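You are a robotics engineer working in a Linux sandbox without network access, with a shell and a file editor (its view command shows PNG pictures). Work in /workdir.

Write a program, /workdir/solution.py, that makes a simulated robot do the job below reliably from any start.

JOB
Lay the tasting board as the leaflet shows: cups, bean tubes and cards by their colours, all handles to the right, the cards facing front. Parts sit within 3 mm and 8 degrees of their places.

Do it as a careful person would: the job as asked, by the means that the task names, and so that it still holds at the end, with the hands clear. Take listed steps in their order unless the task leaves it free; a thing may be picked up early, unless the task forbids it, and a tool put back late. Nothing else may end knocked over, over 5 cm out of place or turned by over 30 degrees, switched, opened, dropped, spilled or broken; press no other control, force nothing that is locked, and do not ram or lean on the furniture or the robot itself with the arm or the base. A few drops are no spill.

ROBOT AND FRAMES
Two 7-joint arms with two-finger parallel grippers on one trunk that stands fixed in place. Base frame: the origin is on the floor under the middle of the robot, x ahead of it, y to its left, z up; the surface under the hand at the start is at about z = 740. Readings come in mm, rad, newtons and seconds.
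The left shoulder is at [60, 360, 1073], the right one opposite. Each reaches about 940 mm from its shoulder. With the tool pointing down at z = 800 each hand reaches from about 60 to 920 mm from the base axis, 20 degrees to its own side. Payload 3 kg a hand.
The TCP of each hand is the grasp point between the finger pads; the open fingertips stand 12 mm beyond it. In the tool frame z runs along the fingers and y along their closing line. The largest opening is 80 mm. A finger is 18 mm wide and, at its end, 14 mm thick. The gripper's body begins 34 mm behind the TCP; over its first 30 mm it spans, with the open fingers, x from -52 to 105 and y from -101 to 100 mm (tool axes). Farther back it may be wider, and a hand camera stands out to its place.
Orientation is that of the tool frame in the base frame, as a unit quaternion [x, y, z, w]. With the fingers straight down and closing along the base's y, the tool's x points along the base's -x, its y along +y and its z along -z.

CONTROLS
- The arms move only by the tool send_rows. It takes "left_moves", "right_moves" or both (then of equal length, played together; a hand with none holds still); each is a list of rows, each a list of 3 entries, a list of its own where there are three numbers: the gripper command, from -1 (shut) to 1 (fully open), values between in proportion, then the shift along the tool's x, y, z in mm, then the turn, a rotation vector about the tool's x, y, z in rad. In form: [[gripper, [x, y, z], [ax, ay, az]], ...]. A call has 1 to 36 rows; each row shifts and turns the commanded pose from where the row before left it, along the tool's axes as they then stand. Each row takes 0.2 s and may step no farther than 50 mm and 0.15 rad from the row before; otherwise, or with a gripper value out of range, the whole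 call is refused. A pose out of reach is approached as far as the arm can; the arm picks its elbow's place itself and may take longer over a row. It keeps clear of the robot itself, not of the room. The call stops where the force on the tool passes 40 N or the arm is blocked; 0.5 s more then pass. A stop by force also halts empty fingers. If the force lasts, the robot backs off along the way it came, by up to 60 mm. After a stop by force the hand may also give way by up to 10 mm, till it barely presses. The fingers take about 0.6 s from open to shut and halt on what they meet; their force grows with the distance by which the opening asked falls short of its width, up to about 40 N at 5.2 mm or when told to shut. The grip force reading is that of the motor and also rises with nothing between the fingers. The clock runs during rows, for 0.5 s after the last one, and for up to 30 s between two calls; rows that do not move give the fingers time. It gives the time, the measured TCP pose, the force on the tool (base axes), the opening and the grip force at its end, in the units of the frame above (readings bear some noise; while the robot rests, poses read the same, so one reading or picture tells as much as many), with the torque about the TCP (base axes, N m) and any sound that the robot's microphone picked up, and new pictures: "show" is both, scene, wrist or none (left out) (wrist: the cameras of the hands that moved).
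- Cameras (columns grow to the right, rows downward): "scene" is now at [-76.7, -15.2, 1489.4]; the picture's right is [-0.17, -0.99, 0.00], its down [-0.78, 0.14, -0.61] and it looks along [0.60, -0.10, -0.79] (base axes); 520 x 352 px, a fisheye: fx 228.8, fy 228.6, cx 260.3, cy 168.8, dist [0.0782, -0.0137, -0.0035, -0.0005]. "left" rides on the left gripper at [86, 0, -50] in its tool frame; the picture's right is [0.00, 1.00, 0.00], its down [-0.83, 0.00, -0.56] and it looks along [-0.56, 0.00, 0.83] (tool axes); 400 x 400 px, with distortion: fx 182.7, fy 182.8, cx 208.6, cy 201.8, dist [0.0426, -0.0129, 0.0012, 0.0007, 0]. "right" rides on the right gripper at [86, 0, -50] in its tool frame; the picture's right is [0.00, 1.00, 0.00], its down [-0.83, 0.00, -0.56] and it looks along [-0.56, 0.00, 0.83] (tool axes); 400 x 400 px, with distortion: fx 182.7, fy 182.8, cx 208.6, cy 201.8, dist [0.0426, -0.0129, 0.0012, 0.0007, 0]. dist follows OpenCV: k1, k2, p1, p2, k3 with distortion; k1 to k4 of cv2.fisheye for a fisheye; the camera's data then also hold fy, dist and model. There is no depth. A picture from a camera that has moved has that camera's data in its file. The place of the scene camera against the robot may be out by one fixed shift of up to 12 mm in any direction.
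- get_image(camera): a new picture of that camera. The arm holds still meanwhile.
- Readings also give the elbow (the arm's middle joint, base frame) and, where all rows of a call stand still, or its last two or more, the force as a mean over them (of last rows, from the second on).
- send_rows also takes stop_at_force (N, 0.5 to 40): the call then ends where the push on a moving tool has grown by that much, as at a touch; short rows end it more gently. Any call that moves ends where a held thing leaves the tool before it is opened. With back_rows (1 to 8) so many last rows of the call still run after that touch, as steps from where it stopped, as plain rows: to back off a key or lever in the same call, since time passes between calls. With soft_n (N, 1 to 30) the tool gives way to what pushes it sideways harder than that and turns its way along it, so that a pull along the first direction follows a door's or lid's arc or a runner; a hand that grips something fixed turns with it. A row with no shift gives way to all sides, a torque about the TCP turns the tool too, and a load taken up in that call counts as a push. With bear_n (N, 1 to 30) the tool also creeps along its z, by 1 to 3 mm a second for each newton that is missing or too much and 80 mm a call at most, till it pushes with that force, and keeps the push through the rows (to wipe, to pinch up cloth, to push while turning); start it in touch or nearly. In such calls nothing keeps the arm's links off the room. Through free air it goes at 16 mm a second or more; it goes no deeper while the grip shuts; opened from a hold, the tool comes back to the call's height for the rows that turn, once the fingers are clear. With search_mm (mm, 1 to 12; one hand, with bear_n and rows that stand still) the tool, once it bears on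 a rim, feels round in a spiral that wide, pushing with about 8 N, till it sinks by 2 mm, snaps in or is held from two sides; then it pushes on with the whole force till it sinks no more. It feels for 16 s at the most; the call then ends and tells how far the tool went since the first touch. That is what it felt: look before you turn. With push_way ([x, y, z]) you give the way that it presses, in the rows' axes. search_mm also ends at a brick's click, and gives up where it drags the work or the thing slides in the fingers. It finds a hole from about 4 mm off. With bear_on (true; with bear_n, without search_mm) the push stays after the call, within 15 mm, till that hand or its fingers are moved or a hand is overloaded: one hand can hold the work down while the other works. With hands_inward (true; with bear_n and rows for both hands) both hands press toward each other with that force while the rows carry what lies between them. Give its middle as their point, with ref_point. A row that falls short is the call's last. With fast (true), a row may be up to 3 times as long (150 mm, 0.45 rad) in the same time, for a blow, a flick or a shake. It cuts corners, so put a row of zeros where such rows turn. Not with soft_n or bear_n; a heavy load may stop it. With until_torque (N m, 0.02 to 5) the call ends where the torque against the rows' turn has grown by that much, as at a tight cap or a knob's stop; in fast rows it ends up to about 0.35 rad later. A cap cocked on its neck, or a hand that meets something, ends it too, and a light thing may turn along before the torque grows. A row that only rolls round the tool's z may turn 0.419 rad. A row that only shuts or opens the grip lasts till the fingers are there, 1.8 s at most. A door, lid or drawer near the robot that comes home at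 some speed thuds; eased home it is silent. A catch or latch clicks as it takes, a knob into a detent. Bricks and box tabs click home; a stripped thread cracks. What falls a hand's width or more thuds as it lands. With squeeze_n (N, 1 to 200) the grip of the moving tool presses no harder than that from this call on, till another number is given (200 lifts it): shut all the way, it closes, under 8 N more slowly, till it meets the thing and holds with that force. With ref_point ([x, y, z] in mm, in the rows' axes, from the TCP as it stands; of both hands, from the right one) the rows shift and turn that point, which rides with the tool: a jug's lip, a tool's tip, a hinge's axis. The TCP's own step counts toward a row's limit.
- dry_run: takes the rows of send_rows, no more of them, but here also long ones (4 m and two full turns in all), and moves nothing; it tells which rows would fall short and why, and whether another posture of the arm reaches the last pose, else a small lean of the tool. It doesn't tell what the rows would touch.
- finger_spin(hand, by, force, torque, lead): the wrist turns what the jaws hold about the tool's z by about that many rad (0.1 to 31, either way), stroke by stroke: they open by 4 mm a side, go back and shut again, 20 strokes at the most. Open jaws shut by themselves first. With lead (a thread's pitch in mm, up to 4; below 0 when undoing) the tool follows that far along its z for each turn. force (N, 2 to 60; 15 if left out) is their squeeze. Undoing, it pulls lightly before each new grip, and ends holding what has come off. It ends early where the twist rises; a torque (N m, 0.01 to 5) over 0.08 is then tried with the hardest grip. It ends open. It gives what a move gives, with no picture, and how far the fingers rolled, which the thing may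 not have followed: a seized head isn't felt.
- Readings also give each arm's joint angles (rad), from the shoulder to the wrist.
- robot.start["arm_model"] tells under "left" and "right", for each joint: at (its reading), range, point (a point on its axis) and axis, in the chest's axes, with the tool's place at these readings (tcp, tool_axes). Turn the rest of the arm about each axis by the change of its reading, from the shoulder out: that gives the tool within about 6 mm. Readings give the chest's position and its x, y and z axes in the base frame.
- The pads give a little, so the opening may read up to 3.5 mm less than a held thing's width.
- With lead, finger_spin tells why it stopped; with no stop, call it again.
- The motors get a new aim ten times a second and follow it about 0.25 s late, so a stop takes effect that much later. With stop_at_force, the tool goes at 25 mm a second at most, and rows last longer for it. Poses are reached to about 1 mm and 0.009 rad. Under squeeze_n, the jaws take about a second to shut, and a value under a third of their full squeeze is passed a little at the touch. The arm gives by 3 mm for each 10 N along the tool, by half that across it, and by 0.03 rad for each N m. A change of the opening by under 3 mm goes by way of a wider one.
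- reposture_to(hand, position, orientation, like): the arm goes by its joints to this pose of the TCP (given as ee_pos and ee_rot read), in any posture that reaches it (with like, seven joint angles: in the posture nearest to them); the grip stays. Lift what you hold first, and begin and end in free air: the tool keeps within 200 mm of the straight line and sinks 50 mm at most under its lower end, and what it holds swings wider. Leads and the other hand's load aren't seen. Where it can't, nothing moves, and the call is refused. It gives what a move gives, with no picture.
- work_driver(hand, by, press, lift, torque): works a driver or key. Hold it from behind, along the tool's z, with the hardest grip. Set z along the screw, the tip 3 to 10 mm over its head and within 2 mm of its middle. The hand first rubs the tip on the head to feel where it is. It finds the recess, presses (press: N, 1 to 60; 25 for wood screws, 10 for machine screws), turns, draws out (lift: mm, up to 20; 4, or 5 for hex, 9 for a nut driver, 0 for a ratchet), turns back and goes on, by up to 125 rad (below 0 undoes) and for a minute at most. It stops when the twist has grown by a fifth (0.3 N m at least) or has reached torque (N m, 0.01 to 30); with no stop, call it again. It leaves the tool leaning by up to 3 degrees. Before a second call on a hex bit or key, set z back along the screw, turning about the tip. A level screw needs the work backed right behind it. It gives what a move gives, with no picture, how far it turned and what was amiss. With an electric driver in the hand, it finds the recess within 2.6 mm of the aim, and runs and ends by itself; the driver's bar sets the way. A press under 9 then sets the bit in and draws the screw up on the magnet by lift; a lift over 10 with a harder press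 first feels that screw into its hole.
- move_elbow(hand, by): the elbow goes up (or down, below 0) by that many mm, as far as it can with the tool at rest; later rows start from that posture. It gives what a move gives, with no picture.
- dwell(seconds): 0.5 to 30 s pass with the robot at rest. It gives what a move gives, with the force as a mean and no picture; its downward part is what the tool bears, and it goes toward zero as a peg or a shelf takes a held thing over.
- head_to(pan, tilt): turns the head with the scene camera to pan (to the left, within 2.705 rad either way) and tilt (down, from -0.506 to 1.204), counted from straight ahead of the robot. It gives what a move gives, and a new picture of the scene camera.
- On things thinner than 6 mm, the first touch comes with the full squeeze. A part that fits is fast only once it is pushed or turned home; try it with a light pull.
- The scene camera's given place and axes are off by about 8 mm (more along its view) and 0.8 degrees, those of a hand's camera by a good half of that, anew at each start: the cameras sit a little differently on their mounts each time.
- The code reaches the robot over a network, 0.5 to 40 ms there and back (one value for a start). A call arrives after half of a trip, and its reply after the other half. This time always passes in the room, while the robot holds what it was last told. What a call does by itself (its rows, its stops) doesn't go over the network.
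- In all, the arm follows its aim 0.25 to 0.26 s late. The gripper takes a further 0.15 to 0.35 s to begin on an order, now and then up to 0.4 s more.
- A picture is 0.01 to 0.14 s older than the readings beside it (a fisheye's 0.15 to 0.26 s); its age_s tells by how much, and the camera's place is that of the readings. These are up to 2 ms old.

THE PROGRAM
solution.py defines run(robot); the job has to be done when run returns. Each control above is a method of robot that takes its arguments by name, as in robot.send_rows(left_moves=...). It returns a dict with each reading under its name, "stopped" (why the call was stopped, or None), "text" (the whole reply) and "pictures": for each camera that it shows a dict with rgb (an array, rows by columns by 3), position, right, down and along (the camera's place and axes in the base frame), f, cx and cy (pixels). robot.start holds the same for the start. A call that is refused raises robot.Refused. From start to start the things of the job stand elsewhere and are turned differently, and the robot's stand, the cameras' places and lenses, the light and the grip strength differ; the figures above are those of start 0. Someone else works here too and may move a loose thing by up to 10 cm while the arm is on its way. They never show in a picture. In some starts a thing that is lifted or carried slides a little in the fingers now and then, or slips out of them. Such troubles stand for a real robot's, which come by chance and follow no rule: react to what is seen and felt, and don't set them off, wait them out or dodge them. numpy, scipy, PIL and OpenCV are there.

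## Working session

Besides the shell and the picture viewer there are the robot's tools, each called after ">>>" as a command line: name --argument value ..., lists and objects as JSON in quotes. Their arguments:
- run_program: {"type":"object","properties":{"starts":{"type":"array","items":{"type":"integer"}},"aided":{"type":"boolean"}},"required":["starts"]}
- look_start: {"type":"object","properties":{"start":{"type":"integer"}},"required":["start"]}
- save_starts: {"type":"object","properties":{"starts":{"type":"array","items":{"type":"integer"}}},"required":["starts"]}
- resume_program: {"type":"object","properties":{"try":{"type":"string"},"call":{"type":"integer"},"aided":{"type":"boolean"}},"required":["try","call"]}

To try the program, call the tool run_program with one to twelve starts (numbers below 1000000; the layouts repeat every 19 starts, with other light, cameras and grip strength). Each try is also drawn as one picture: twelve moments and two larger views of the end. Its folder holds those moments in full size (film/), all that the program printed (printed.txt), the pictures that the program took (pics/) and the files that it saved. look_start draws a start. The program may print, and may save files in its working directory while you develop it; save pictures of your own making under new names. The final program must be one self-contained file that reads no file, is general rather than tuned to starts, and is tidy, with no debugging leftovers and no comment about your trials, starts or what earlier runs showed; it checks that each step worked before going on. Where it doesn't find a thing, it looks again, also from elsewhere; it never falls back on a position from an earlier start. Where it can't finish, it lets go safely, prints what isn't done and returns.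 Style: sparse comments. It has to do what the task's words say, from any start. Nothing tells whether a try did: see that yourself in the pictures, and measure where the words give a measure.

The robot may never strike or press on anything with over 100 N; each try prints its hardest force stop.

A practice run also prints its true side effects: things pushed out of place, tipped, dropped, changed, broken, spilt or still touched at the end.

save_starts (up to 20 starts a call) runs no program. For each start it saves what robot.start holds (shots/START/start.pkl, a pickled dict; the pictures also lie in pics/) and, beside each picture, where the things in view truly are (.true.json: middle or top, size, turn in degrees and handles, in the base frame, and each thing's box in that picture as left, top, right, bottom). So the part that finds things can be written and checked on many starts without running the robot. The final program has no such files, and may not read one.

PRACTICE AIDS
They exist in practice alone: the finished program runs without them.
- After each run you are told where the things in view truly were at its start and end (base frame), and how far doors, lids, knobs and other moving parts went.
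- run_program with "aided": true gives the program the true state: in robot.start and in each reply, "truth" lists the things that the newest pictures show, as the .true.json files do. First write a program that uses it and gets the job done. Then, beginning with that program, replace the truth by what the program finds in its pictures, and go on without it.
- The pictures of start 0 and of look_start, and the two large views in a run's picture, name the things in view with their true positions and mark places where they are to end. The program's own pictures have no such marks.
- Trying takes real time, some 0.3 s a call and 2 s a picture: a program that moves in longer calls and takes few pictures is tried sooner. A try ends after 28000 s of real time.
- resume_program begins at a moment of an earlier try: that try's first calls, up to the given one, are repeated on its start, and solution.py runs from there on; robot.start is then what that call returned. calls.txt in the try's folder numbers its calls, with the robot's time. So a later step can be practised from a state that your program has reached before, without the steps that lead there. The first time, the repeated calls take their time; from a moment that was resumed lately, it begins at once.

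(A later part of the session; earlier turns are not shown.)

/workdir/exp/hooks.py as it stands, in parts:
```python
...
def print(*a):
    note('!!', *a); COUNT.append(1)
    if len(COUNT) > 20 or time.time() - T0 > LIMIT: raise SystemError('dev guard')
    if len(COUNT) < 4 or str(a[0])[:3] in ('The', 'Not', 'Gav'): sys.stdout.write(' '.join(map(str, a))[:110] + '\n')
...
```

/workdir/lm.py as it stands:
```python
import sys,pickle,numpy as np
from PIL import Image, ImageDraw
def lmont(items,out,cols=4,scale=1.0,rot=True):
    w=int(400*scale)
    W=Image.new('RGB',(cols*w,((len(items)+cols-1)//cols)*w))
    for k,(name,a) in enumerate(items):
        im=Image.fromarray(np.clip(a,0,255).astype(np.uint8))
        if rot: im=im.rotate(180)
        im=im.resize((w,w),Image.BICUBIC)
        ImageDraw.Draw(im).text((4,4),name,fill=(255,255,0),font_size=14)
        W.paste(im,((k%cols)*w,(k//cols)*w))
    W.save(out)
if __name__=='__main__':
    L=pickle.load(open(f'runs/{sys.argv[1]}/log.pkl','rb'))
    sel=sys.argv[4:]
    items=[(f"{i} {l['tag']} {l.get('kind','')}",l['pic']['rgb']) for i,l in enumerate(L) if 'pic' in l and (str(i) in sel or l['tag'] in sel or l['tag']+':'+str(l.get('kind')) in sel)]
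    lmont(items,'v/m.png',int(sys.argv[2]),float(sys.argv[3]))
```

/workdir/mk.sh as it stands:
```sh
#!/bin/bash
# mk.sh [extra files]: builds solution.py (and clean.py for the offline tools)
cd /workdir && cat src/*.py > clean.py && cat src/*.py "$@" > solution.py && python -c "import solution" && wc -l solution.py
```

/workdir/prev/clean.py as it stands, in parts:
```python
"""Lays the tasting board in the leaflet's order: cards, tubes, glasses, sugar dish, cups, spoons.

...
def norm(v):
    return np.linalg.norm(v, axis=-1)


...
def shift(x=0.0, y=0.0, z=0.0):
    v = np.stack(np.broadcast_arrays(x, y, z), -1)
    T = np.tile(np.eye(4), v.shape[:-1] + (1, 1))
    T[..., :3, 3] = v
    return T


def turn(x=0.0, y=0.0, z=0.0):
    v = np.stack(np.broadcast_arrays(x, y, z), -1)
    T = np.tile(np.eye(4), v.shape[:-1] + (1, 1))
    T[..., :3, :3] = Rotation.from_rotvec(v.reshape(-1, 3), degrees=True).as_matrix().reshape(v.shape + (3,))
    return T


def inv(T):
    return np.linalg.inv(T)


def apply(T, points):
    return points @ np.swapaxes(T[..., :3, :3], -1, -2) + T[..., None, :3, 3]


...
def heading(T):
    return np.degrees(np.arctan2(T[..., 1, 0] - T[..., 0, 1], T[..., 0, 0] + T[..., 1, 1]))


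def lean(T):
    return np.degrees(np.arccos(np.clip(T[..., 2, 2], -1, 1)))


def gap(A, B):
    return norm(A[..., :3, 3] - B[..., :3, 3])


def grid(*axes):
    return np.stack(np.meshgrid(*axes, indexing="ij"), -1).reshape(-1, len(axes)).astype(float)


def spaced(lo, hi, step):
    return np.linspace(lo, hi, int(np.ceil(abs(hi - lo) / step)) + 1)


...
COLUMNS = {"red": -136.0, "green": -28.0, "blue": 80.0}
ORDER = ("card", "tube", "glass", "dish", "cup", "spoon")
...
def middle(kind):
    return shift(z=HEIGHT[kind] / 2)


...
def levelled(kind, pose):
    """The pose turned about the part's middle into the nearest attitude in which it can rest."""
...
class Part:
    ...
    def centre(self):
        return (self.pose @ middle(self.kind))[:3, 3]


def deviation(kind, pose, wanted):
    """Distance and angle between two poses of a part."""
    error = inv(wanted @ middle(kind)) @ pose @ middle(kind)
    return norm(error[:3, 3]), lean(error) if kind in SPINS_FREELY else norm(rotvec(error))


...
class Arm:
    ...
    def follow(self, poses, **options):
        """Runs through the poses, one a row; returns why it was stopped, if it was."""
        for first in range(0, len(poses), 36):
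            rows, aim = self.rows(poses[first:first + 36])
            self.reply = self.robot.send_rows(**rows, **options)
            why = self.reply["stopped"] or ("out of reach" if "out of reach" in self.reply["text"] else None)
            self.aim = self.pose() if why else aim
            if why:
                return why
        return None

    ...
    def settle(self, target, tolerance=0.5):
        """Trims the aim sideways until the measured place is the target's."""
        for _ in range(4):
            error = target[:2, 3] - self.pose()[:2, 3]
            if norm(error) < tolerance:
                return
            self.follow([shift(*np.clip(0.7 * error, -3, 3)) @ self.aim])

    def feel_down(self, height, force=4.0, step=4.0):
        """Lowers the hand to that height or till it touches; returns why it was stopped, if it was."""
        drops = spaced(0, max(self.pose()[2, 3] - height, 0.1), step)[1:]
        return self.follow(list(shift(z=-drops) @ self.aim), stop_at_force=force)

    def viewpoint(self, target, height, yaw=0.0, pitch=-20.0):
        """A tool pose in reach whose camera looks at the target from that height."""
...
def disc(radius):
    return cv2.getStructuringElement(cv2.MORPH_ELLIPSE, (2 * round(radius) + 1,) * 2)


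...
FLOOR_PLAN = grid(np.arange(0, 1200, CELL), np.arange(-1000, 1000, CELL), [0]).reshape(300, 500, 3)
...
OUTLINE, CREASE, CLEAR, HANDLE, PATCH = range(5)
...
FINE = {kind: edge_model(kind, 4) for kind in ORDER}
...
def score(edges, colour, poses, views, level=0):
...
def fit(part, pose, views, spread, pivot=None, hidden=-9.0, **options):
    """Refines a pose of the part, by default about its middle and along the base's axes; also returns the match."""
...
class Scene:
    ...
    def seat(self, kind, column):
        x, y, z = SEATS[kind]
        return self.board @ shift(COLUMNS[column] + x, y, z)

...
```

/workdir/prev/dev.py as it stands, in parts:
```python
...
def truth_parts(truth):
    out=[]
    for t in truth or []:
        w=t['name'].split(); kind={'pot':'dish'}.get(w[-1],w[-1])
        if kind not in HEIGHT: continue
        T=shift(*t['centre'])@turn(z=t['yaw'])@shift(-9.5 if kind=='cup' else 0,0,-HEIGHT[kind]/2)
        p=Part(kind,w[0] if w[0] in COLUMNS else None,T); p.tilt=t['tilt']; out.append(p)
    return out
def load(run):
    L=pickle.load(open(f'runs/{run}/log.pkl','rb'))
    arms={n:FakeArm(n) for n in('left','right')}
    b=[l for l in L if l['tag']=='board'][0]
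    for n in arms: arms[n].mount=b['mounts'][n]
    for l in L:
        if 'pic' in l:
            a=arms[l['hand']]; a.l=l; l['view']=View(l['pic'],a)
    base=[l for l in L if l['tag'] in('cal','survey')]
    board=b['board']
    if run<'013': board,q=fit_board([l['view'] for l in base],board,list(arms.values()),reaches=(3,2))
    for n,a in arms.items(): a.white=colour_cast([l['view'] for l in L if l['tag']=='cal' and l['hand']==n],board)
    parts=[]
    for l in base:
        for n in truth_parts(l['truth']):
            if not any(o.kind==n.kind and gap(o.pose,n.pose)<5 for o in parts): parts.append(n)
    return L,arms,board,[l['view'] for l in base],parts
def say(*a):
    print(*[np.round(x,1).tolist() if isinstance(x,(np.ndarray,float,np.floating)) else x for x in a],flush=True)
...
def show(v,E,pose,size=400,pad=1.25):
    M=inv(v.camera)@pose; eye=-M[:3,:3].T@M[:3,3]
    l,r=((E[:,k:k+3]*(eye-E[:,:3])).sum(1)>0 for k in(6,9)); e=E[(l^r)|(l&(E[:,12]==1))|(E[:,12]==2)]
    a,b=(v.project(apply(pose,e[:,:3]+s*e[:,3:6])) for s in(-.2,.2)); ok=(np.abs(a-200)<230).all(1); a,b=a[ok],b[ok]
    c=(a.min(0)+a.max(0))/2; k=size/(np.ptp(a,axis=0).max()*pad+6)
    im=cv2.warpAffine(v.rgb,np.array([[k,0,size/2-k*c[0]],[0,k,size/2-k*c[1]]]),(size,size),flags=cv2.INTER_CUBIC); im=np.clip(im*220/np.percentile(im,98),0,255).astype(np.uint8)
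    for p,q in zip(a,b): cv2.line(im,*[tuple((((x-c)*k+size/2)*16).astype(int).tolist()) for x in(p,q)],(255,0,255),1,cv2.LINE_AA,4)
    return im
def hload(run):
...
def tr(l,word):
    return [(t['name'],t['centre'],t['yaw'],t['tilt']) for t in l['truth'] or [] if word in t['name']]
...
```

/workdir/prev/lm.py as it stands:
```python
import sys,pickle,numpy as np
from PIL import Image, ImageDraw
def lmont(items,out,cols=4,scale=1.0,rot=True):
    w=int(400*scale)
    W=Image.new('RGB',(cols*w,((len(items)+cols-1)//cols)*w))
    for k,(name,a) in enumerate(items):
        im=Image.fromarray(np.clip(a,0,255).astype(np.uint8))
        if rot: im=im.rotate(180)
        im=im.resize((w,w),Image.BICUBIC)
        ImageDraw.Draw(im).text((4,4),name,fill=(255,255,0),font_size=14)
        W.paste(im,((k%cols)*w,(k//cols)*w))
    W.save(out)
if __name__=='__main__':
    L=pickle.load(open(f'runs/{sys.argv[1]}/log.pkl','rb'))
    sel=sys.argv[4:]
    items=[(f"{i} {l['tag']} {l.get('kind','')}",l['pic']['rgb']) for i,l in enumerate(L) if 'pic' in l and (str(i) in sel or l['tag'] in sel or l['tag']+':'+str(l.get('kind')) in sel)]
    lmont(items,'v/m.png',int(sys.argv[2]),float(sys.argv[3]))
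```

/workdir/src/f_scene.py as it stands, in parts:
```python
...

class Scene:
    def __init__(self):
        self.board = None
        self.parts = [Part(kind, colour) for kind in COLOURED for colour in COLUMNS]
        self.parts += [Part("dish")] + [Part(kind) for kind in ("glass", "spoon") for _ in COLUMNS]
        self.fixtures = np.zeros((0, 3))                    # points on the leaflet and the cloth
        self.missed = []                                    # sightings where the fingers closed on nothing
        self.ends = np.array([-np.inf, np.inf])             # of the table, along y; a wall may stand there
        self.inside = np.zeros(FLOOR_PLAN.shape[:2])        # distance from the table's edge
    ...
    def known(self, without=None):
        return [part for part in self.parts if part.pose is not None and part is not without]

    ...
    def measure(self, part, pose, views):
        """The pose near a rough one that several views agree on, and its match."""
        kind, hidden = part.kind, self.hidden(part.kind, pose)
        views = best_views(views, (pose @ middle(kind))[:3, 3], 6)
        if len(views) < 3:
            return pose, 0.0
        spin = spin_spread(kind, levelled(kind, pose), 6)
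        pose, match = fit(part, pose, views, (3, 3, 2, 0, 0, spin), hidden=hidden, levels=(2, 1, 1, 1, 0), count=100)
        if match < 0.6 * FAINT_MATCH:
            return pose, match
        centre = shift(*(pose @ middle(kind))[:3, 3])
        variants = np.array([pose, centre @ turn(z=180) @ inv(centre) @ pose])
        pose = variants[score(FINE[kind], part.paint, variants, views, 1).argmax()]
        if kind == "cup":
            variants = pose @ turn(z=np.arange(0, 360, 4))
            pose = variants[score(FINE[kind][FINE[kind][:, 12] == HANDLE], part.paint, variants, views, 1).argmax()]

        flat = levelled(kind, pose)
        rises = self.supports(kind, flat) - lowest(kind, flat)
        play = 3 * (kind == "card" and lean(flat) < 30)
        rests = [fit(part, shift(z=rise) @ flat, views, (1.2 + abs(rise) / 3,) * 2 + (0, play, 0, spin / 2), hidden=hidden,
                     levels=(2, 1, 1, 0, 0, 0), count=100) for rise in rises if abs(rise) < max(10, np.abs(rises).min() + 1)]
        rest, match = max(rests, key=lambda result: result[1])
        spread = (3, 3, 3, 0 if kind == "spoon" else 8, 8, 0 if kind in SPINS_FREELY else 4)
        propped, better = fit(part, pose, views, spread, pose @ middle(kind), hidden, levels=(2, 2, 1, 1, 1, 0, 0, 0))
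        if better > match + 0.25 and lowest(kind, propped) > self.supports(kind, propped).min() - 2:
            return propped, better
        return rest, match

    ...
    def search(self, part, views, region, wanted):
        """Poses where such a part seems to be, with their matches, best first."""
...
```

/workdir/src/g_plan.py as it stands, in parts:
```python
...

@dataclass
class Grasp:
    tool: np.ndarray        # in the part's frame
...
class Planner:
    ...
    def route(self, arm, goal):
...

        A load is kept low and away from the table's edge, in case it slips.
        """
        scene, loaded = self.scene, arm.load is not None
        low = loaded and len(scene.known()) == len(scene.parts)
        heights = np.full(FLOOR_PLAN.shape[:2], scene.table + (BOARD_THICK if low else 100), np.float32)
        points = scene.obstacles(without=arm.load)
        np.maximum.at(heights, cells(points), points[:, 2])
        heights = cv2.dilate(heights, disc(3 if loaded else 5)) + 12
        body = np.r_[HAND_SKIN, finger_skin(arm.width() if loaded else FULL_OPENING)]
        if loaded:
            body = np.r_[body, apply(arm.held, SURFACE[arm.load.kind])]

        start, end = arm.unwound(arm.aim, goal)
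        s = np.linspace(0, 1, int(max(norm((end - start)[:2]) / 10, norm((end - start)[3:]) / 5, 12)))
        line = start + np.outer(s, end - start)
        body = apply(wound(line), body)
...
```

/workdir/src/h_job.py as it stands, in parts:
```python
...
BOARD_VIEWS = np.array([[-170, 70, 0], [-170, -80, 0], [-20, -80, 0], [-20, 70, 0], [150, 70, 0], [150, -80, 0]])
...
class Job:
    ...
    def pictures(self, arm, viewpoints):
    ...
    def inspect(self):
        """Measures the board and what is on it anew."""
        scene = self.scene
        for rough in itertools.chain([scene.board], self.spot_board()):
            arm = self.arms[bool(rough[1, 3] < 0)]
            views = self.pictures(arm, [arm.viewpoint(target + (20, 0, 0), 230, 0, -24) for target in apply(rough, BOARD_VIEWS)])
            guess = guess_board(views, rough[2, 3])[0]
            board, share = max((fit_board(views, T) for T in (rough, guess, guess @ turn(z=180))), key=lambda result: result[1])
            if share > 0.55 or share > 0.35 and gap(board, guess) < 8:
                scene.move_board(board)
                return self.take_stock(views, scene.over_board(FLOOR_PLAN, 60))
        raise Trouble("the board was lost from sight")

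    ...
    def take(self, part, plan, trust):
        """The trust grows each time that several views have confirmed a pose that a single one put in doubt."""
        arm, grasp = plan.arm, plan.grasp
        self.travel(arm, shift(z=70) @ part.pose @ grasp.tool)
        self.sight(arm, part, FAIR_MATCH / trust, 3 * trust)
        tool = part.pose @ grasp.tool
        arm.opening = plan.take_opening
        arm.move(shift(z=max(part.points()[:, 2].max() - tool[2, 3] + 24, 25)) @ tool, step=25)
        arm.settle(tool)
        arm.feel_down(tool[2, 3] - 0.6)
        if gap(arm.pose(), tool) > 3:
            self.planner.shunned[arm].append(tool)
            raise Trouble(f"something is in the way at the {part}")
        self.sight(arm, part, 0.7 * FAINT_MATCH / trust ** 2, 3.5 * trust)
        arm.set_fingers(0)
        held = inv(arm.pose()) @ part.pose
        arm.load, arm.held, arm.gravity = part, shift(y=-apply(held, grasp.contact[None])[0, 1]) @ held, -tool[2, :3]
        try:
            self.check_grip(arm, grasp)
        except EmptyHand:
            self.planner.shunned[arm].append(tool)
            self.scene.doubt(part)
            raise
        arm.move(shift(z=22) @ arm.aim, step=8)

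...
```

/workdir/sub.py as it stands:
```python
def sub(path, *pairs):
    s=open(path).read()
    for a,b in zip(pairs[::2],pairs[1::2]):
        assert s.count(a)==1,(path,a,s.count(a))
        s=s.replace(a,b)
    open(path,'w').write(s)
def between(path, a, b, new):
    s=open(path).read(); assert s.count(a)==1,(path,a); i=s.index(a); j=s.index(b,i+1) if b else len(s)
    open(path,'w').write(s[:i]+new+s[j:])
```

```bash
cd /workdir && export OMP_NUM_THREADS=1; rm -rf runs/018_*/pics; cat > ev.py <<'E'
# final deviations from the truth in the last pictures
from dev import *
for run in sys.argv[1:]:
    run=run.replace('runs/','').strip('/'); L=pickle.load(open(f'runs/{run}/log.pkl','rb')); P=[l for l in L if 'pic' in l][-6:]; parts=[]
    for l in P[::-1]:
        for n in truth_parts(l['truth']):
            if not any(o.kind==n.kind and gap(o.pose,n.pose)<8 for o in parts): parts.append(n)
    tb=[t for l in P for t in l['truth'] if t['name']=='tasting board'][-1]; sc=Scene(); sc.board=shift(*tb['centre'])@shift(z=12)@turn(z=heading(P[-1]['board'])); w=[]
    for p in sorted(parts,key=lambda p:ORDER.index(p.kind)):
        d=min((deviation(p.kind,p.pose,sc.seat(p.kind,c)) for c in COLUMNS if p.colour in(None,c)))
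        w.append(f"{p.kind[:2]}{d[0]:.1f}"+(f"/{d[1]:.0f}" if d[1]>2 else '')+(f"t{p.tilt}" if p.tilt>1 else ''))
    print(run,len(parts),*w)
E
python ev.py runs/018_*; cut -c1-110 runs/018_start9/trace.txt | grep -vE "search|measure|board fit|elbow|off|sight" | sed -e 's/ contact / /' -e 's/, 0.0\]/]/' -e 's/shun.*//' | awk '/load/ && $NF>0 && $(NF-2)<2.5 {next} {print}' | head -150
```

```text
018_start12 15 ca0.5 ca1.3 ca0.7 tu1.3 tu1.3 tu0.7 gl0.6 gl0.3 gl0.3 cu0.9 cu0.8 cu0.5 sp0.3 sp0.8 sp0.8
018_start17 15 ca0.5 ca1.1 ca1.4 tu0.3 tu0.1 tu0.7 gl1.1 gl0.4 gl1.4 cu0.6 cu0.4 cu1.0 sp1.5 sp1.6 sp0.3
018_start22 15 ca0.7 ca0.6 ca0.8 tu0.7 tu1.0 tu0.4 gl1.2 gl0.8 gl0.4 cu0.5 cu1.0 cu0.9 sp0.6 sp2.0 sp1.6
018_start9 15 ca1.0 ca1.0 ca1.0 tu1.4 tu1.0 tu1.0 gl1.0 gl1.0 gl1.4 cu1.1 cu1.1 cu1.1 sp2.0 sp1.0 sp1.4
board [480.0, -6.5, 763.6] -90.0
== plan red card right [0.0, 0.0, 56.0] tilt 0.1 0.0 cost 2.6 seat 
   down 0.6 [0.1, -0.6] 
   load 36 m [46, 127] d [6.3, 0.2, 12.7] 4.9 w 59.1
   down 15.5 [0.6, -0.2] stop
   down 2.2 [0.7, 0.7] 
== plan green card right [0.0, 0.0, 56.0] tilt 0.6 0.0 cost 1.9 seat 
   down 0.6 [-0.8, -0.8] 
   down 1.6 [0.3, 0.9] 
!! the green card may not be where it should be
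== plan blue card right [0.0, 0.0, 56.0] tilt 0.3 0.0 cost 2.1 seat 
   down 1.6 [0.3, 1.0] 
   down 3.2 [0.5, -0.1] stop
!! the blue card may not be where it should be
== plan red tube right [0.0, 0.0, 64.0] tilt 0.0 0.0 cost 1.9 seat 
   down -0.6 [-0.1, -1.4] 
   down 2.9 [0.5, 0.4] stop
== plan green tube right [0.0, 0.0, 64.0] tilt 15.0 15.0 cost 1.4 seat 
   down 0.8 [-0.6, -2.7] 
!! the right hand holds nothing
!! the right arm stopped: stopped in row 9 (right hand): the held thing left the tool; the commanded pose is n
!! no way was found to move the green tube
== plan blue tube right [0.0, 0.0, 64.0] tilt 0.0 0.0 cost 0.7 seat 
   down 0.8 [-0.7, -0.6] 
   down 3.1 [0.5, -0.4] stop
== plan glass left [0.0, 0.0, 56.0] tilt 0.0 0.0 cost 0.9 seat 
   down -0.5 [-0.7, 0.6] 
   down 3.3 [-1.0, -0.1] stop
== plan glass left [0.0, 0.0, 56.0] tilt 0.0 0.0 cost 1.0 seat 
   down -0.3 [2.1, -1.1] 
   down 3.2 [-0.9, 0.7] stop
== plan glass right [0.0, 0.0, 56.0] tilt 0.0 0.0 cost 2.4 seat 
   down 1.4 [-0.0, 0.2] 
   down 3.0 [0.3, -0.8] stop
== plan dish left [0.0, 0.0, 29.0] tilt 0.0 0.0 cost 2.2 seat 
   down 1.5 [1.1, 0.3] 
   down 3.4 [-0.5] 
== plan red cup left [0.0, 0.0, 41.0] tilt 15.0 15.0 cost 1.7 seat 
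   down 1.5 [0.3, 1.4] 
   down 2.8 [-0.3, 0.2] stop
== plan green cup left [0.0, 0.0, 46.0] tilt 15.0 15.0 cost 3.0 seat 
   down -0.2 [0.2, -0.2] 
   down 3.2 [0.5, -0.5] stop
== plan blue cup left [0.0, 0.0, 41.0] tilt 15.0 15.0 cost 2.8 seat 
   down 0.3 [-0.3, -0.0] 
   down 3.1 [0.0, -0.4] stop
== plan spoon right [37.0, 0.0, 2.2] tilt 0.0 6.0 cost 4.5 seat 
   down 2.3 [-1.0, 0.1] stop
   down 3.4 [0.3, -0.7] stop
== plan spoon right [32.0, 0.0, 2.2] tilt 0.0 6.0 cost 3.8 seat 
   down 2.5 [1.1, -1.0] stop
   down 2.8 [-0.2, 0.6] stop
== plan spoon right [37.0, 0.0, 2.2] tilt 0.0 6.0 cost 3.8 seat 
!! the spoon may not be where it should be
== plan spoon right [32.0, 0.0, 2.2] tilt 0.0 6.0 cost 3.5 seat 
!! the spoon may not be where it should be
== plan spoon right [32.0, 0.0, 2.2] tilt 0.0 6.0 cost 3.5 seat 
   down 5.9 [-0.6, 0.4] stop
!! something is in the way at the spoon
== plan spoon right [4.0, 0.0, 2.2] tilt 0.0 0.0 cost 0.3 HALT 
   down -0.4 [0.6, 0.2] 
   down 5.3 [0.5, 0.1] stop
== plan spoon right [32.0, 0.0, 2.2] tilt 0.0 6.0 cost 3.5 seat 
!! the spoon may not be where it should be
== plan spoon right [32.0, 0.0, 2.2] tilt 0.0 6.0 cost 3.5 seat 
   down 2.5 [-1.1, 0.9] stop
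   down 2.9 [-0.4, -1.3] stop
!! the right arm stopped: out of reach
!! the right arm stopped: out of reach
== plan green card left [0.0, 0.0, 56.0] tilt 5.7 0.0 cost 0.0 seat 
   down 0.4 [-0.8, -0.6] 
   down 3.0 [-0.6, 0.5] stop
== plan blue card right [0.0, 0.0, 56.0] tilt 5.4 0.0 cost 0.0 seat 
   down -1.2 [0.9, 0.7] 
   down 3.1 [-0.2, 0.2] stop
== plan green tube right [0.0, 0.0, 73.0] tilt 50.3 30.0 cost 5.4 seat 
!! the green tube may not be where it should be
== plan green tube right [0.0, 0.0, 64.0] tilt 2.0 2.0 cost 1.6 HALT 
!! the green tube may not be where it should be
== plan green tube right [0.0, 0.0, 64.0] tilt 2.0 2.0 cost 1.6 HALT 
   down 7.3 [0.6, -2.0] stop
!! something is in the way at the green tube
== plan green tube right [0.0, 0.0, 46.0] tilt 2.0 2.0 cost 2.2 HALT 
!! the green tube may not be where it should be
== plan green tube right [0.0, 0.0, 46.0] tilt 2.0 2.0 cost 2.2 HALT 
   down 7.4 [0.4, 1.2] stop
!! something is in the way at the green tube
== plan green tube right [0.0, 0.0, 73.0] tilt 2.0 2.0 cost 1.9 HALT 
   down 7.3 [0.8, -0.6] stop
!! something is in the way at the green tube
== plan green tube right [0.0, 0.0, 64.0] tilt 9.8 9.8 cost 7.0 HALT 
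   down 10.3 [0.4, -0.0] stop
!! something is in the way at the green tube
== plan green tube right [0.0, 0.0, 46.0] tilt 10.4 10.4 cost 7.2 HALT 
   down 2.5 [0.9, 0.6] stop
   down 2.8 [-0.0, 0.1] stop
!! the green tube may not be where it should be
== plan green tube right [0.0, 0.0, 64.0] tilt 40.0 50.0 cost 5.6 HALT 
   down 1.3 [-0.3, -1.3] 
   down 3.8 [0.5, 0.5] stop
== plan green tube right [0.0, 0.0, 64.0] tilt 0.0 0.0 cost 1.6 seat 
   down 0.8 [0.2, -1.0] 
   down 19.0 [-0.8, 0.6] stop
   down 18.0 [0.6, -0.2] stop
   down 18.4 [0.2, -0.5] stop
   down 3.1 [-1.0, -0.2] stop
!! The board is laid.
real 1181
```

```bash
cd /workdir && export OMP_NUM_THREADS=1; cut -c1-150 runs/018_start9/trace.txt | awk '/plan green tube/{c++} c==1' | head -24; echo ...; cut -c1-120 runs/018_start9/trace.txt | awk '/plan spoon/{c++} c>=3' | grep -E "spoon|green tube|off" | sed -e 's/ contact / /' -e 's/shun.*//' | grep -v "!!" | head -90
```

```text
== plan green tube right contact [0.0, 0.0, 64.0] tilt 15.0 15.0 cost 1.4 seat shun 0 took 0.3 real 346
   sight 61 green tube m 93 d [0.6, 0.0]
   down 0.8 [-0.6, -2.7] 
   sight 62 green tube m 88 d [0.6, 0.0]
!! the right hand holds nothing
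!! the right arm stopped: stopped in row 9 (right hand): the held thing left the tool; the commanded pose is now the measured one
  measure 67 green tube 6 [411.6, -275.5, 771.2] d [2.8, 0.0]
  measure 67 blue tube 3 [491.9, -350.1, 746.5] d [6.6, 0.0]
  measure 67 spoon 100 [493.9, -391.1, 755.6] d [12.0, 3.2]
  measure 67 spoon 14 [373.8, -409.0, 754.6] d [6.3, 11.2]
  search green tube [(75, 406, -218, 751, 79)] 2 s
   off right [-2.4, 0.4, -0.8] [-0.0, 0.0, -0.0]
  measure 72 green tube 84 [404.8, -217.7, 752.6] d [0.7, 1.8]
  search blue tube [(106, 497, -332, 748, 0)] 0 s
  search spoon [(122, 376, -385, 756, 0), (41, 367, -346, 756, 0)] 4 s
!! no way was found to move the green tube
== plan blue tube right contact [0.0, 0.0, 64.0] tilt 0.0 0.0 cost 0.7 seat shun 8 took 0.3 real 410
   sight 73 blue tube m 97 d [0.3, 0.0]
   down 0.8 [-0.7, -0.6] 
   sight 74 blue tube m 78 d [0.4, 0.0]
   load 75 m [72, 74] d [0.0, 0.0, 0.0] 0.0 w 21.3
   board fit 1 64 [0.3, -0.1]
   down 3.1 [0.5, -0.4] stop
   sight 76 blue tube m 80 d [0.7, 0.0]
...
== plan spoon right [37.0, 0.0, 2.2] tilt 0.0 6.0 cost 3.8 seat 
   sight 113 spoon m 56 d [5.0, 1.6]
   off right [-0.1, -1.9, -1.9] [0.2, 0.4, -0.0]
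   off right [0.1, -2.5, -1.2] [0.2, 0.3, -0.0]
   off right [-0.9, -0.1, -3.0] [0.2, 0.4, -0.0]
   off right [-1.5, -3.1, -2.3] [-0.1, 0.3, -0.1]
  measure 118 spoon 76 [611.2, -401.7, 755.6] d [1.8, 8.9]
== plan spoon right [32.0, 0.0, 2.2] tilt 0.0 6.0 cost 3.5 seat 
   sight 119 spoon m 32 d [1.8, 0.4]
   off right [0.8, -4.3, -1.6] [-0.0, 0.3, -0.2]
  measure 124 spoon 74 [611.2, -401.7, 755.6] d [0.0, 0.3]
== plan spoon right [32.0, 0.0, 2.2] tilt 0.0 6.0 cost 3.5 seat 
   sight 125 spoon m 30 d [1.2, 0.3]
   off right [2.2, -0.5, 1.1] [0.0, -0.1, 0.2]
  measure 130 spoon 65 [611.4, -401.8, 755.6] d [0.2, 0.2]
== plan spoon right [4.0, 0.0, 2.2] tilt 0.0 0.0 cost 0.3 HALT 
   sight 131 spoon m 54 d [0.7, 0.9]
   sight 132 spoon m 58 d [3.1, 0.8]
   off right [-2.6, 0.9, -0.8] [0.0, -0.0, 0.1]
   sight 134 spoon m 123 d [1.1, 0.2]
== plan spoon right [32.0, 0.0, 2.2] tilt 0.0 6.0 cost 3.5 seat 
   sight 135 spoon m 50 d [1.0, 0.1]
  measure 140 spoon 142 [585.5, -484.4, 739.6] d [0.8, 0.2]
== plan spoon right [32.0, 0.0, 2.2] tilt 0.0 6.0 cost 3.5 seat 
   sight 141 spoon m 56 d [1.0, 0.0]
   sight 142 spoon m 80 d [0.5, 0.1]
   off right [-2.1, -2.4, 0.9] [0.0, -0.3, 0.6]
   off right [-2.3, -2.1, 0.9] [0.0, -0.3, 0.5]
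   off right [-1.0, -2.8, 1.7] [0.0, -0.3, 0.5]
   sight 144 spoon m 118 d [0.6, 0.0]
   off right [-2.8, -2.5, 0.6] [0.1, 0.2, 0.0]
  measure 150 spoon 169 [392.2, -86.8, 761.1] d [0.5, 0.1]
  measure 150 spoon 166 [392.6, 22.4, 761.1] d [0.6, 0.3]
  measure 150 spoon 163 [393.5, 128.2, 761.1] d [0.1, 0.1]
   off left [1.1, 0.4, 2.4] [0.2, 0.4, 0.3]
   off left [0.6, 0.5, 3.0] [0.3, 0.4, 0.1]
   off left [-0.2, 2.6, -3.6] [0.0, -0.1, 0.2]
   off right [-2.2, -0.5, -1.2] [-0.1, 0.1, -0.2]
   off right [-2.3, -0.0, -2.7] [-0.1, 0.1, -0.2]
   off right [-1.5, -1.2, -2.1] [-0.1, -0.0, -0.1]
   off right [-1.4, -0.9, -3.0] [-0.1, 0.1, -0.1]
   off right [-2.0, -1.0, -2.8] [-0.1, 0.1, -0.1]
== plan green tube right [0.0, 0.0, 73.0] tilt 50.3 30.0 cost 5.4 seat 
   sight 159 green tube m 64 d [9.7, 0.6]
  measure 164 green tube 51 [405.5, -206.4, 757.9] d [11.0, 9.7]
  measure 164 spoon 174 [392.7, -87.1, 761.1] d [0.6, 0.2]
  search green tube [(59, 391, -326, 758, 89)] 2 s
  measure 169 green tube 65 [391.4, -326.1, 757.9] d [0.3, 0.5]
== plan green tube right [0.0, 0.0, 64.0] tilt 2.0 2.0 cost 1.6 HALT 
   sight 170 green tube m 53 d [1.0, 0.9]
  measure 175 green tube 64 [391.7, -325.8, 757.9] d [0.3, 0.0]
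== plan green tube right [0.0, 0.0, 64.0] tilt 2.0 2.0 cost 1.6 HALT 
   sight 176 green tube m 55 d [1.1, 1.1]
   off right [-0.0, 0.9, -2.4] [-0.1, -0.1, -0.1]
   off right [-2.6, -0.4, 1.4] [-0.1, -0.1, -0.2]
   off right [-0.3, 2.7, -0.8] [-0.1, -0.1, -0.1]
  measure 181 green tube 64 [394.4, -326.3, 757.9] d [1.2, 2.3]
== plan green tube right [0.0, 0.0, 46.0] tilt 2.0 2.0 cost 2.2 HALT 
   sight 182 green tube m 47 d [2.0, 0.8]
   off right [-3.5, 1.8, -0.8] [-0.1, -0.1, -0.2]
  measure 187 green tube 66 [394.7, -326.2, 757.9] d [0.1, 0.2]
== plan green tube right [0.0, 0.0, 46.0] tilt 2.0 2.0 cost 2.2 HALT 
   sight 188 green tube m 51 d [1.7, 0.6]
   off right [-1.7, -1.8, 0.5] [-0.0, -0.3, -0.2]
   off right [0.3, -2.8, -0.9] [-0.1, -0.3, -0.1]
   off right [-1.4, -1.7, 1.2] [-0.1, -0.3, -0.1]
  measure 193 green tube 66 [394.8, -326.0, 757.9] d [0.2, 0.0]
== plan green tube right [0.0, 0.0, 73.0] tilt 2.0 2.0 cost 1.9 HALT 
   sight 194 green tube m 41 d [1.4, 0.3]
   off right [1.5, 0.2, 2.4] [-0.1, -0.1, -0.2]
   off right [0.5, -0.6, 2.7] [-0.0, 0.0, -0.2]
   off right [-1.5, 1.9, -0.7] [-0.0, 0.0, -0.2]
  measure 199 green tube 89 [387.2, -325.6, 769.8] d [6.9, 9.8]
== plan green tube right [0.0, 0.0, 64.0] tilt 9.8 9.8 cost 7.0 HALT 
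   sight 200 green tube m 74 d [0.1, 0.2]
   off right [-2.5, -1.4, -0.3] [0.3, -0.3, 0.1]
  measure 205 green tube 85 [387.3, -325.4, 770.6] d [0.4, 0.6]
== plan green tube right [0.0, 0.0, 46.0] tilt 10.4 10.4 cost 7.2 HALT 
   sight 206 green tube m 67 d [0.9, 0.9]
   sight 207 green tube m 74 d [1.7, 3.2]
   sight 209 green tube m 57 d [4.9, 0.6]
   off right [-1.4, -1.3, 2.1] [-0.1, -0.2, -0.1]
  measure 214 green tube 95 [433.7, -525.1, 749.9] d [7.1, 8.4]
== plan green tube right [0.0, 0.0, 64.0] tilt 40.0 50.0 cost 5.6 HALT 
   sight 215 green tube m 94 d [0.7, 0.2]
   sight 216 green tube m 101 d [0.4, 0.3]
   sight 218 green tube m 97 d [1.6, 0.0]
== plan green tube right [0.0, 0.0, 64.0] tilt 0.0 0.0 cost 1.6 seat 
   sight 219 green tube m 92 d [0.7, 0.0]
   sight 220 green tube m 85 d [0.2, 0.0]
```

```bash
cd /workdir && export OMP_NUM_THREADS=1; cat > t_q.py <<'E'
from dev import *
L,arms,sc=hload('018_start9'); last=None
for i in list(range(59,74))+list(range(113,133))+list(range(159,210)):
    l=L[i]
    if 'pic' not in l: continue
    t=tr(l,'green bean')+tr(l,'fittings')+[s for s in tr(l,'spoon') if s[1][0]>560]
    for x in t:
        if last is None: last={}
        if last.get(x[0])!=x: say(i,l['tag'],round(l['clock']),x)
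        last[x[0]]=x
pose=lambda l,kind,col=None,near=(600,-400,750): min([p[2] for p in l['parts'] if p[0]==kind and p[1]==col and p[2] is not None],key=lambda T:norm(T[:3,3]-near))
items=[('62',L[62]['pic']['rgb']),('65',L[65]['pic']['rgb']),('113',show(L[113]['view'],FINE['spoon'],pose(L[113],'spoon'),pad=1.6)),('119',show(L[119]['view'],FINE['spoon'],pose(L[119],'spoon'),pad=1.6))]
for i in(159,170,176,200): items.append((str(i),show(L[i]['view'],FINE['tube'],pose(L[i],'tube','green'),pad=2)))
lmont(items,'v/m.png',4,1.0)
E
python t_q.py; awk '$2>205 && $2<240' runs/018_start9/calls.txt | tr '\n' ';' | sed 's/send_rows/R/g; s/ s / /g'
```

```text
59 put 278 ('green bean tube', [390.0, -345.0, 791.0], -90.0, 0)
61 take 297 ('tasting spoon', [613.0, -403.0, 759.0], 0.0, 0)
63 look_round 318 ('green bean tube', [397.0, -294.0, 766.0], 35.0, 103)
63 look_round 318 ('tasting spoon', [613.0, -397.0, 759.0], -3.0, 0)
113 take 700 ('green bean tube', [397.0, -284.0, 765.0], 30.0, 101)
113 take 700 ('tasting spoon', [613.0, -398.0, 759.0], -3.0, 0)
206 take 1157 ('tasting fittings board', [499.0, -319.0, 750.0], -93.0, 0)
208 put 1171 ('green bean tube', [419.0, -486.0, 792.0], 50.0, 100)
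208 put 1171 ('tasting fittings board', [499.0, -320.0, 750.0], -93.0, 0)
209 carry 1182 ('green bean tube', [418.0, -485.0, 751.0], 20.0, 90)
121 208.0 R;122 208.0 get_image;123 209.8 R;124 209.8 get_image;125 211.5 R;126 211.5 get_image;127 212.9 move_elbow;128 214.6 R;129 214.7 get_image;130 216.2 R;131 216.2 get_image;132 220.4 R;133 220.5 dry_run;134 223.0 R;135 223.0 get_image;136 224.6 R;137 225.3 R;138 226.0 R;139 226.8 R;140 228.9 R;141 228.9 get_image;142 230.7 R;143 232.4 R;144 236.8 R;145 236.8 get_image;146 237.9 R;147 239.2 R;148 239.9 R;
```

View /workdir/v/m.png

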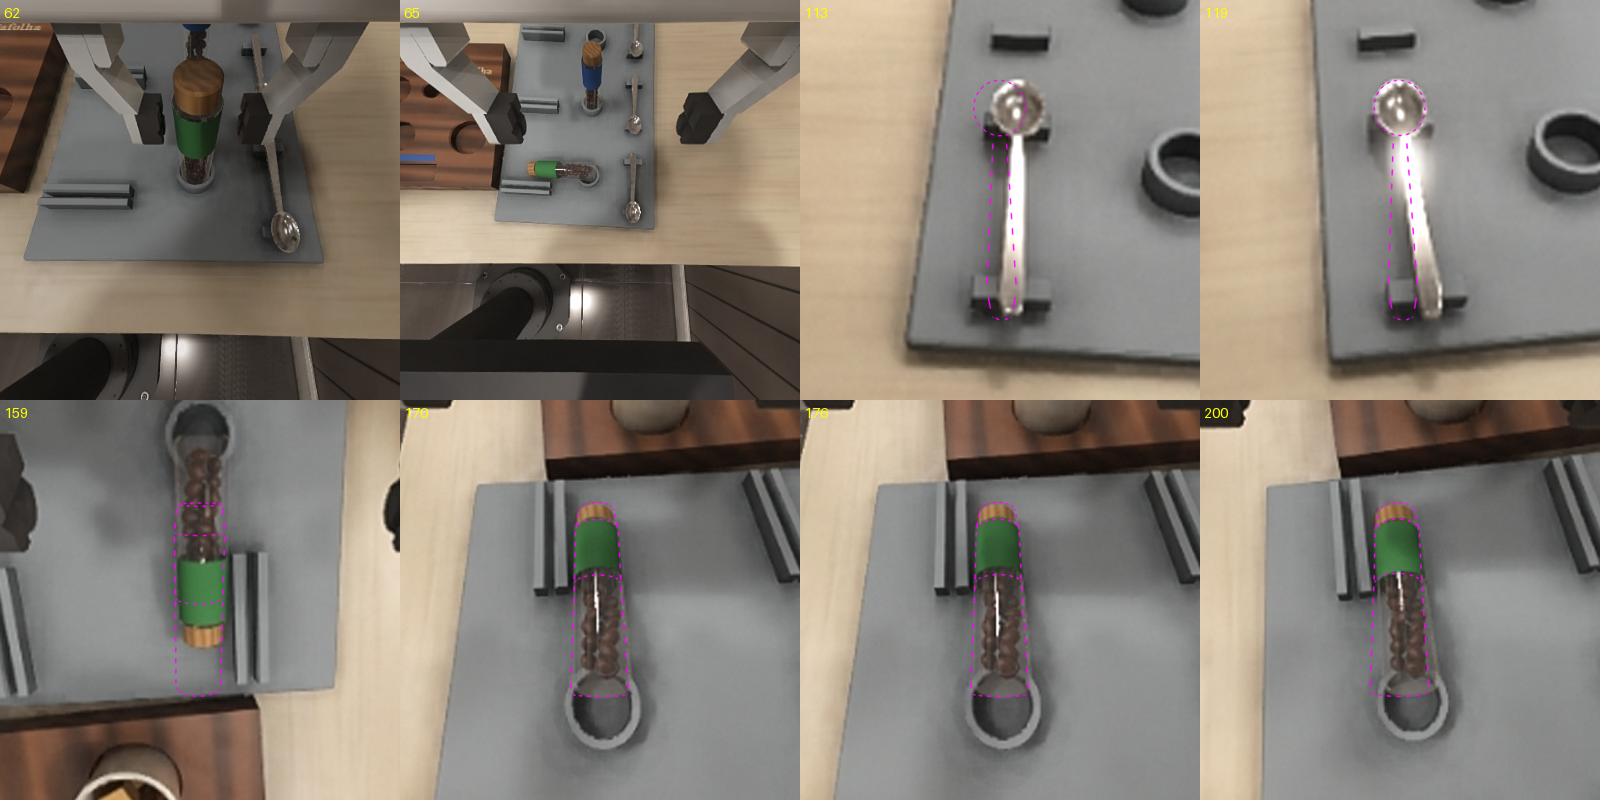

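```bash
cd /workdir && awk '$2>290 && $2<322' runs/018_start9/calls.txt | tr '\n' ';' | sed 's/send_rows/R/g; s/ s / /g'
```

```text
188 291.5 R;189 293.4 R;190 293.4 get_image;191 293.6 dry_run;192 297.0 R;193 297.0 get_image;194 298.4 R;195 299.1 R;196 299.8 R;197 300.5 R;198 303.3 R;199 303.3 get_image;200 304.9 R;201 306.6 R;202 308.9 R;203 310.4 R;204 312.3 R;205 313.9 R;206 315.8 R;207 317.6 R;208 317.6 get_image;209 319.4 R;210 319.4 get_image;211 321.1 R;212 321.1 get_image;
```

```bash
cd /workdir && cat > solution.py <<'E'
def run(robot):
    def show(r):
        print([round(v) for v in r['right_ee_pos']], r['right_width'], [(t['name'], t['centre'], t['tilt']) for t in r.get('truth') or [] if 'green bean' in t['name'] or 'fittings' in t['name']])
    show(robot.get_image(camera='right') | {k: robot.start[k] for k in ('right_ee_pos', 'right_width')})
    for k in range(3):
        r = robot.send_rows(right_moves=[[-1, [0, 0, -4], [0, 0, 0]]] * 3, show='wrist')
        show(r); print(r['stopped'])
E
```

```text
(no output)
```

>>> resume_program --try "018_start9" --call 201 --aided true

```text
start 9: the program ran to its end; ended at 310 s after 4 calls; force stops 0; side effects: flight green tube is still touched; picture: runs/019_start9/film.png
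truly, at the start (base frame, mm): tasting board middle [481.0, -7.0, 752.0], turned -90.0 degrees; red origin card middle [490.0, -266.0, 779.0], turned -90.0 degrees; red bean tube middle [600.0, -345.0, 791.0], turned -90.0 degrees; small water glass middle [309.0, 294.0, 784.0], turned 57.0 degrees; red tasting cup middle [534.0, 402.0, 774.0], turned -70.0 degrees; tasting spoon middle [377.0, -404.0, 759.0], turned 0.0 degrees; green origin card middle [610.0, -266.0, 779.0], turned -90.0 degrees; green bean tube middle [390.0, -345.0, 791.0], turned -90.0 degrees; small water glass middle [318.0, 146.0, 776.0], turned -6.0 degrees; green tasting cup middle [345.0, 403.0, 774.0], turned -105.0 degrees; tasting spoon middle [495.0, -404.0, 759.0], turned 0.0 degrees; blue origin card middle [370.0, -266.0, 779.0], turned -90.0 degrees; blue bean tube middle [495.0, -345.0, 791.0], turned -90.0 degrees; small water glass middle [694.0, 282.0, 776.0], turned -170.0 degrees; blue tasting cup middle [444.0, 403.0, 774.0], turned -55.0 degrees; tasting spoon middle [613.0, -404.0, 759.0], turned 0.0 degrees
truly, at the end (base frame, mm): tasting board middle [481.0, -7.0, 752.0], turned -90.0 degrees; red origin card middle [560.0, 130.0, 781.0], turned -90.0 degrees; red bean tube middle [510.0, 102.0, 789.0], turned -44.0 degrees; small water glass middle [309.0, 294.0, 784.0], turned 57.0 degrees; red tasting cup middle [534.0, 402.0, 774.0], turned -70.0 degrees; tasting spoon middle [377.0, -404.0, 759.0], turned 0.0 degrees; green origin card middle [563.0, 22.0, 781.0], turned -91.0 degrees; green bean tube middle [400.0, -345.0, 836.0], turned -90.0 degrees; small water glass middle [318.0, 146.0, 776.0], turned -6.0 degrees; green tasting cup middle [345.0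, 403.0, 774.0], turned -105.0 degrees; tasting spoon middle [495.0, -404.0, 759.0], turned 0.0 degrees; blue origin card middle [563.0, -87.0, 781.0], turned -90.0 degrees; blue bean tube middle [495.0, -345.0, 791.0], turned -90.0 degrees; small water glass middle [694.0, 282.0, 776.0], turned -170.0 degrees; blue tasting cup middle [444.0, 403.0, 774.0], turned -55.0 degrees; tasting spoon middle [613.0, -404.0, 759.0], turned 0.0 degrees
[389, -345, 841] 21.0 [('green bean tube', [391.0, -344.0, 802.0], 2)]
[393, -345, 853] 21.0 [('green bean tube', [394.0, -344.0, 813.0], 2)]
None
[396, -345, 865] 21.0 [('green bean tube', [397.0, -344.0, 825.0], 2)]
None
[399, -345, 876] 20.8 [('green bean tube', [400.0, -345.0, 836.0], 2)]
None
```

```bash
cd /workdir && export OMP_NUM_THREADS=1; python - <<'E'
from sub import *
sub('src/g_plan.py','''heights = cv2.dilate(heights, disc(3 if loaded else 5)) + 12''','''heights = cv2.dilate(heights, disc(3 if loaded else 5)) + (SLIDE if loaded else 12)''',
'''@dataclass
class Grasp:''','''SLIDE = 24.0    # how far a load may sink in the fingers without touching anything


@dataclass
class Grasp:''')
sub('src/h_job.py','''        arm.feel_down(tool[2, 3] - 0.6)
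        if gap(arm.pose(), tool) > 3:
''','''        if not arm.feel_down(tool[2, 3] - 0.6):
            arm.settle(tool, 1.0)
        if arm.pose()[2, 3] - tool[2, 3] > 3:
''',
'''            arm = self.arms[bool(rough[1, 3] < 0)]
            views = self.pictures(arm, [arm.viewpoint(target + (20, 0, 0), 230, 0, -24) for target in apply(rough, BOARD_VIEWS)])
''','''            targets = apply(rough, BOARD_VIEWS) + (20, 0, 0)
            views = [view for arm in self.arms for view in self.pictures(arm, [
                arm.viewpoint(target, 230, 0, -24) for target in targets if (target[1] > 0) == (arm.side > 0)])]
''')
between('src/f_scene.py','''        centre = shift(*(pose @ middle(kind))[:3, 3])
''','''        flat = levelled(''','''        variants = look_alikes(kind, pose)
        pose = variants[score(FINE[kind], part.paint, variants, views, 1).argmax()]
        if kind == "cup":
            variants = pose @ turn(z=np.arange(0, 360, 4))
            pose = variants[score(FINE[kind][FINE[kind][:, 12] == HANDLE], part.paint, variants, views, 1).argmax()]

''')
sub('src/f_scene.py','''class Scene:''','''def look_alikes(kind, pose):
    """Poses that are easily mistaken for this one."""
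    pivot = {"spoon": shift(-32), "tube": shift(z=60)}.get(kind, middle(kind))
    pivot = shift(*(pose @ pivot)[:3, 3])
    turns = turn(z=np.arange(0, 360, 1.5 if kind == "spoon" else 180))
    if kind == "tube" and lean(pose) > 30:
        turns = (turns[:, None] @ turn(*np.outer(np.cross(pose[:3, 2], (0, 0, 1)), spaced(-24, 24, 2)))).reshape(-1, 4, 4)
        turns = (shift(z=spaced(-4, 8, 2))[:, None] @ turns).reshape(-1, 4, 4)
    return pivot @ turns @ inv(pivot) @ pose


class Scene:''',
'''        if better > match + 0.25 and''','''        if better > match + (0.25 if lean(flat) < 30 else 0.1) and''')
E
./mk.sh exp/hooks.py; cat > t_q.py <<'E'
from dev import *
L,arms,sc=hload('018_start9')
def scene(l):
    for p,(k,c,T) in zip(sc.parts,l['parts']): p.pose=T
for a,kind,col in((63,'tube','green'),(68,'tube','green'),(160,'tube','green'),(165,'tube','green'),(171,'tube','green'),(177,'tube','green'),(210,'tube','green'),(114,'spoon',None),(120,'spoon',None),(126,'spoon',None)):
    V=[L[i]['view'] for i in range(a,a+5)]; scene(L[a]); t=time.time()
    p=min([p for p in sc.known() if p.kind==kind and p.colour==col],key=lambda p:norm(p.centre()-(610,-400,750))); c=p.centre()
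    T,m=sc.measure(p,p.pose,V); p.pose=None; mid=lambda T:(T@middle(kind))[:3,3].round().astype(int).tolist()
    say(a,kind,int(m*100),mid(T),int(lean(T)),int(heading(T)),'search',[(int(m*100),mid(T),int(lean(T))) for T,m in sc.search(p,V,norm(FLOOR_PLAN[...,:2]-c[:2])<190,1)],time.time()-t)
E
python t_q.py
```

```text
1638 solution.py
63 tube 6 [412, -275, 814] 0 -177 search [(88, [395, -294, 766], 101)] 3.6Traceback (most recent call last):
  File "/workdir/t_q.py", line 7, in <module>
    p=min([p for p in sc.known() if p.kind==kind and p.colour==col],key=lambda p:norm(p.centre()-(610,-400,750))); c=p.centre()
ValueError: min() iterable argument is empty
```

```bash
cd /workdir && export OMP_NUM_THREADS=1; sed -i "s/((63,'tube','green'),(68,'tube','green'),(160,'tube','green'),(165,'tube','green'),/((160,'tube','green'),/" t_q.py; python t_q.py
```

```text
160 tube 74 [400, -250, 759] 82 -98 search [(83, [394, -284, 764], 98)] 3.1
171 tube 85 [394, -284, 764] 98 80 search [(85, [394, -284, 764], 98)] 3.6
177 tube 84 [394, -284, 764] 97 80 search [(84, [394, -284, 764], 98)] 3.8
210 tube 95 [418, -485, 750] 89 110 search [(95, [418, -485, 750], 89)] 4.2
114 spoon 76 [611, -402, 758] 0 -8 search [(76, [611, -402, 758], 0), (64, [625, -363, 758], 0), (39, [665, -369, 742], 0)] 7.8
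120 spoon 74 [611, -402, 758] 0 -8 search [(74, [611, -402, 758], 0), (68, [625, -363, 758], 0), (38, [663, -369, 750], 0)] 8.6
126 spoon 65 [611, -402, 758] 0 -7 search [(65, [611, -402, 758], 0), (60, [625, -363, 758], 0), (43, [665, -369, 742], 0), (42, [466, -323, 750], 0)] 7.1
```

```bash
cd /workdir && export OMP_NUM_THREADS=1; cat > t_q.py <<'E'
from dev import *
L,arms,sc=hload('018_start9')
V=[L[i]['view'] for i in range(120,125)]; p=Part('spoon')
T=shift(611,-402,755.6)@turn(z=-8); U=shift(612.3,-397.3,755.6)@turn(z=-3)
for X in(T,U):
    X,m=fit(p,X,V,(.7,.7,0,0,0,.7),levels=(0,0,0)); say(X[:3,3],heading(X),m*100,[[int(100*score(E,'pale',X[None],[v])[0]) for v in V] for E in(FINE['spoon'],)])
items=[(str(i),show(v,FINE['spoon'],U,pad=1.5)) for i,v in enumerate(V[:4])]
lmont(items,'v/m.png',4,1.0)
E
python t_q.py
```

```text
[611.2, -401.7, 755.6] -8.2 74.4 [[8, 8, 14, 11, 9]]
[612.4, -397.3, 755.6] -2.6 96.8 [[12, 15, 15, 15, 11]]
```

```bash
cd /workdir && export OMP_NUM_THREADS=1; python - <<'E'
from sub import *
between('src/f_scene.py','def look_alikes(','class Scene:','''def look_alikes(kind, pose):
    """Poses that are easily mistaken for this one."""
    if kind == "spoon":
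        aside, yaw = grid(spaced(-3, 3, 1), spaced(-15, 15, 1)).T
        return pose @ shift(-32, aside) @ turn(z=yaw) @ shift(32)
    pivot = shift(*(pose @ (shift(z=60) if kind == "tube" else middle(kind)))[:3, 3])
    turns = turn(z=np.array([0, 180]))
    if kind == "tube" and lean(pose) > 30:
        rise, pitch = grid(spaced(-4, 8, 2), spaced(-24, 24, 2)).T
        turns = (turns[:, None] @ shift(z=rise) @ turn(*np.outer(np.cross(pose[:3, 2], (0, 0, 1)), pitch))).reshape(-1, 4, 4)
    return pivot @ turns @ inv(pivot) @ pose


''')
E
./mk.sh exp/hooks.py; cat > t_q.py <<'E'
from dev import *
L,arms,sc=hload('018_start9')
def scene(l):
    for p,(k,c,T) in zip(sc.parts,l['parts']): p.pose=T
for a,kind,col in((160,'tube','green'),(114,'spoon',None),(120,'spoon',None),(126,'spoon',None)):
    V=[L[i]['view'] for i in range(a,a+5)]; scene(L[a]); t=time.time()
    p=min([p for p in sc.known() if p.kind==kind and p.colour==col],key=lambda p:norm(p.centre()-(610,-400,750))); c=p.centre()
    T,m=sc.measure(p,p.pose,V); p.pose=None; mid=lambda T:(T@middle(kind))[:3,3].round().astype(int).tolist()
    say(a,kind,int(m*100),mid(T),int(lean(T)),int(heading(T)),'search',[(int(m*100),mid(T),int(lean(T))) for T,m in sc.search(p,V,norm(FLOOR_PLAN[...,:2]-c[:2])<190,1)],time.time()-t)
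E
python t_q.py
```

```text
1640 solution.py
160 tube 74 [400, -250, 759] 82 -98 search [(83, [394, -284, 764], 98)] 4.7
114 spoon 76 [611, -402, 758] 0 -8 search [(76, [611, -402, 758], 0), (64, [626, -362, 758], 0), (39, [665, -369, 742], 0)] 13.9
120 spoon 74 [611, -402, 758] 0 -8 search [(74, [611, -402, 758], 0), (70, [625, -363, 758], 0), (38, [663, -369, 750], 0)] 12.8
126 spoon 65 [611, -402, 758] 0 -7 search [(65, [611, -402, 758], 0), (52, [600, -308, 758], 0), (43, [665, -369, 742], 0), (42, [466, -323, 750], 0)] 7.3
```

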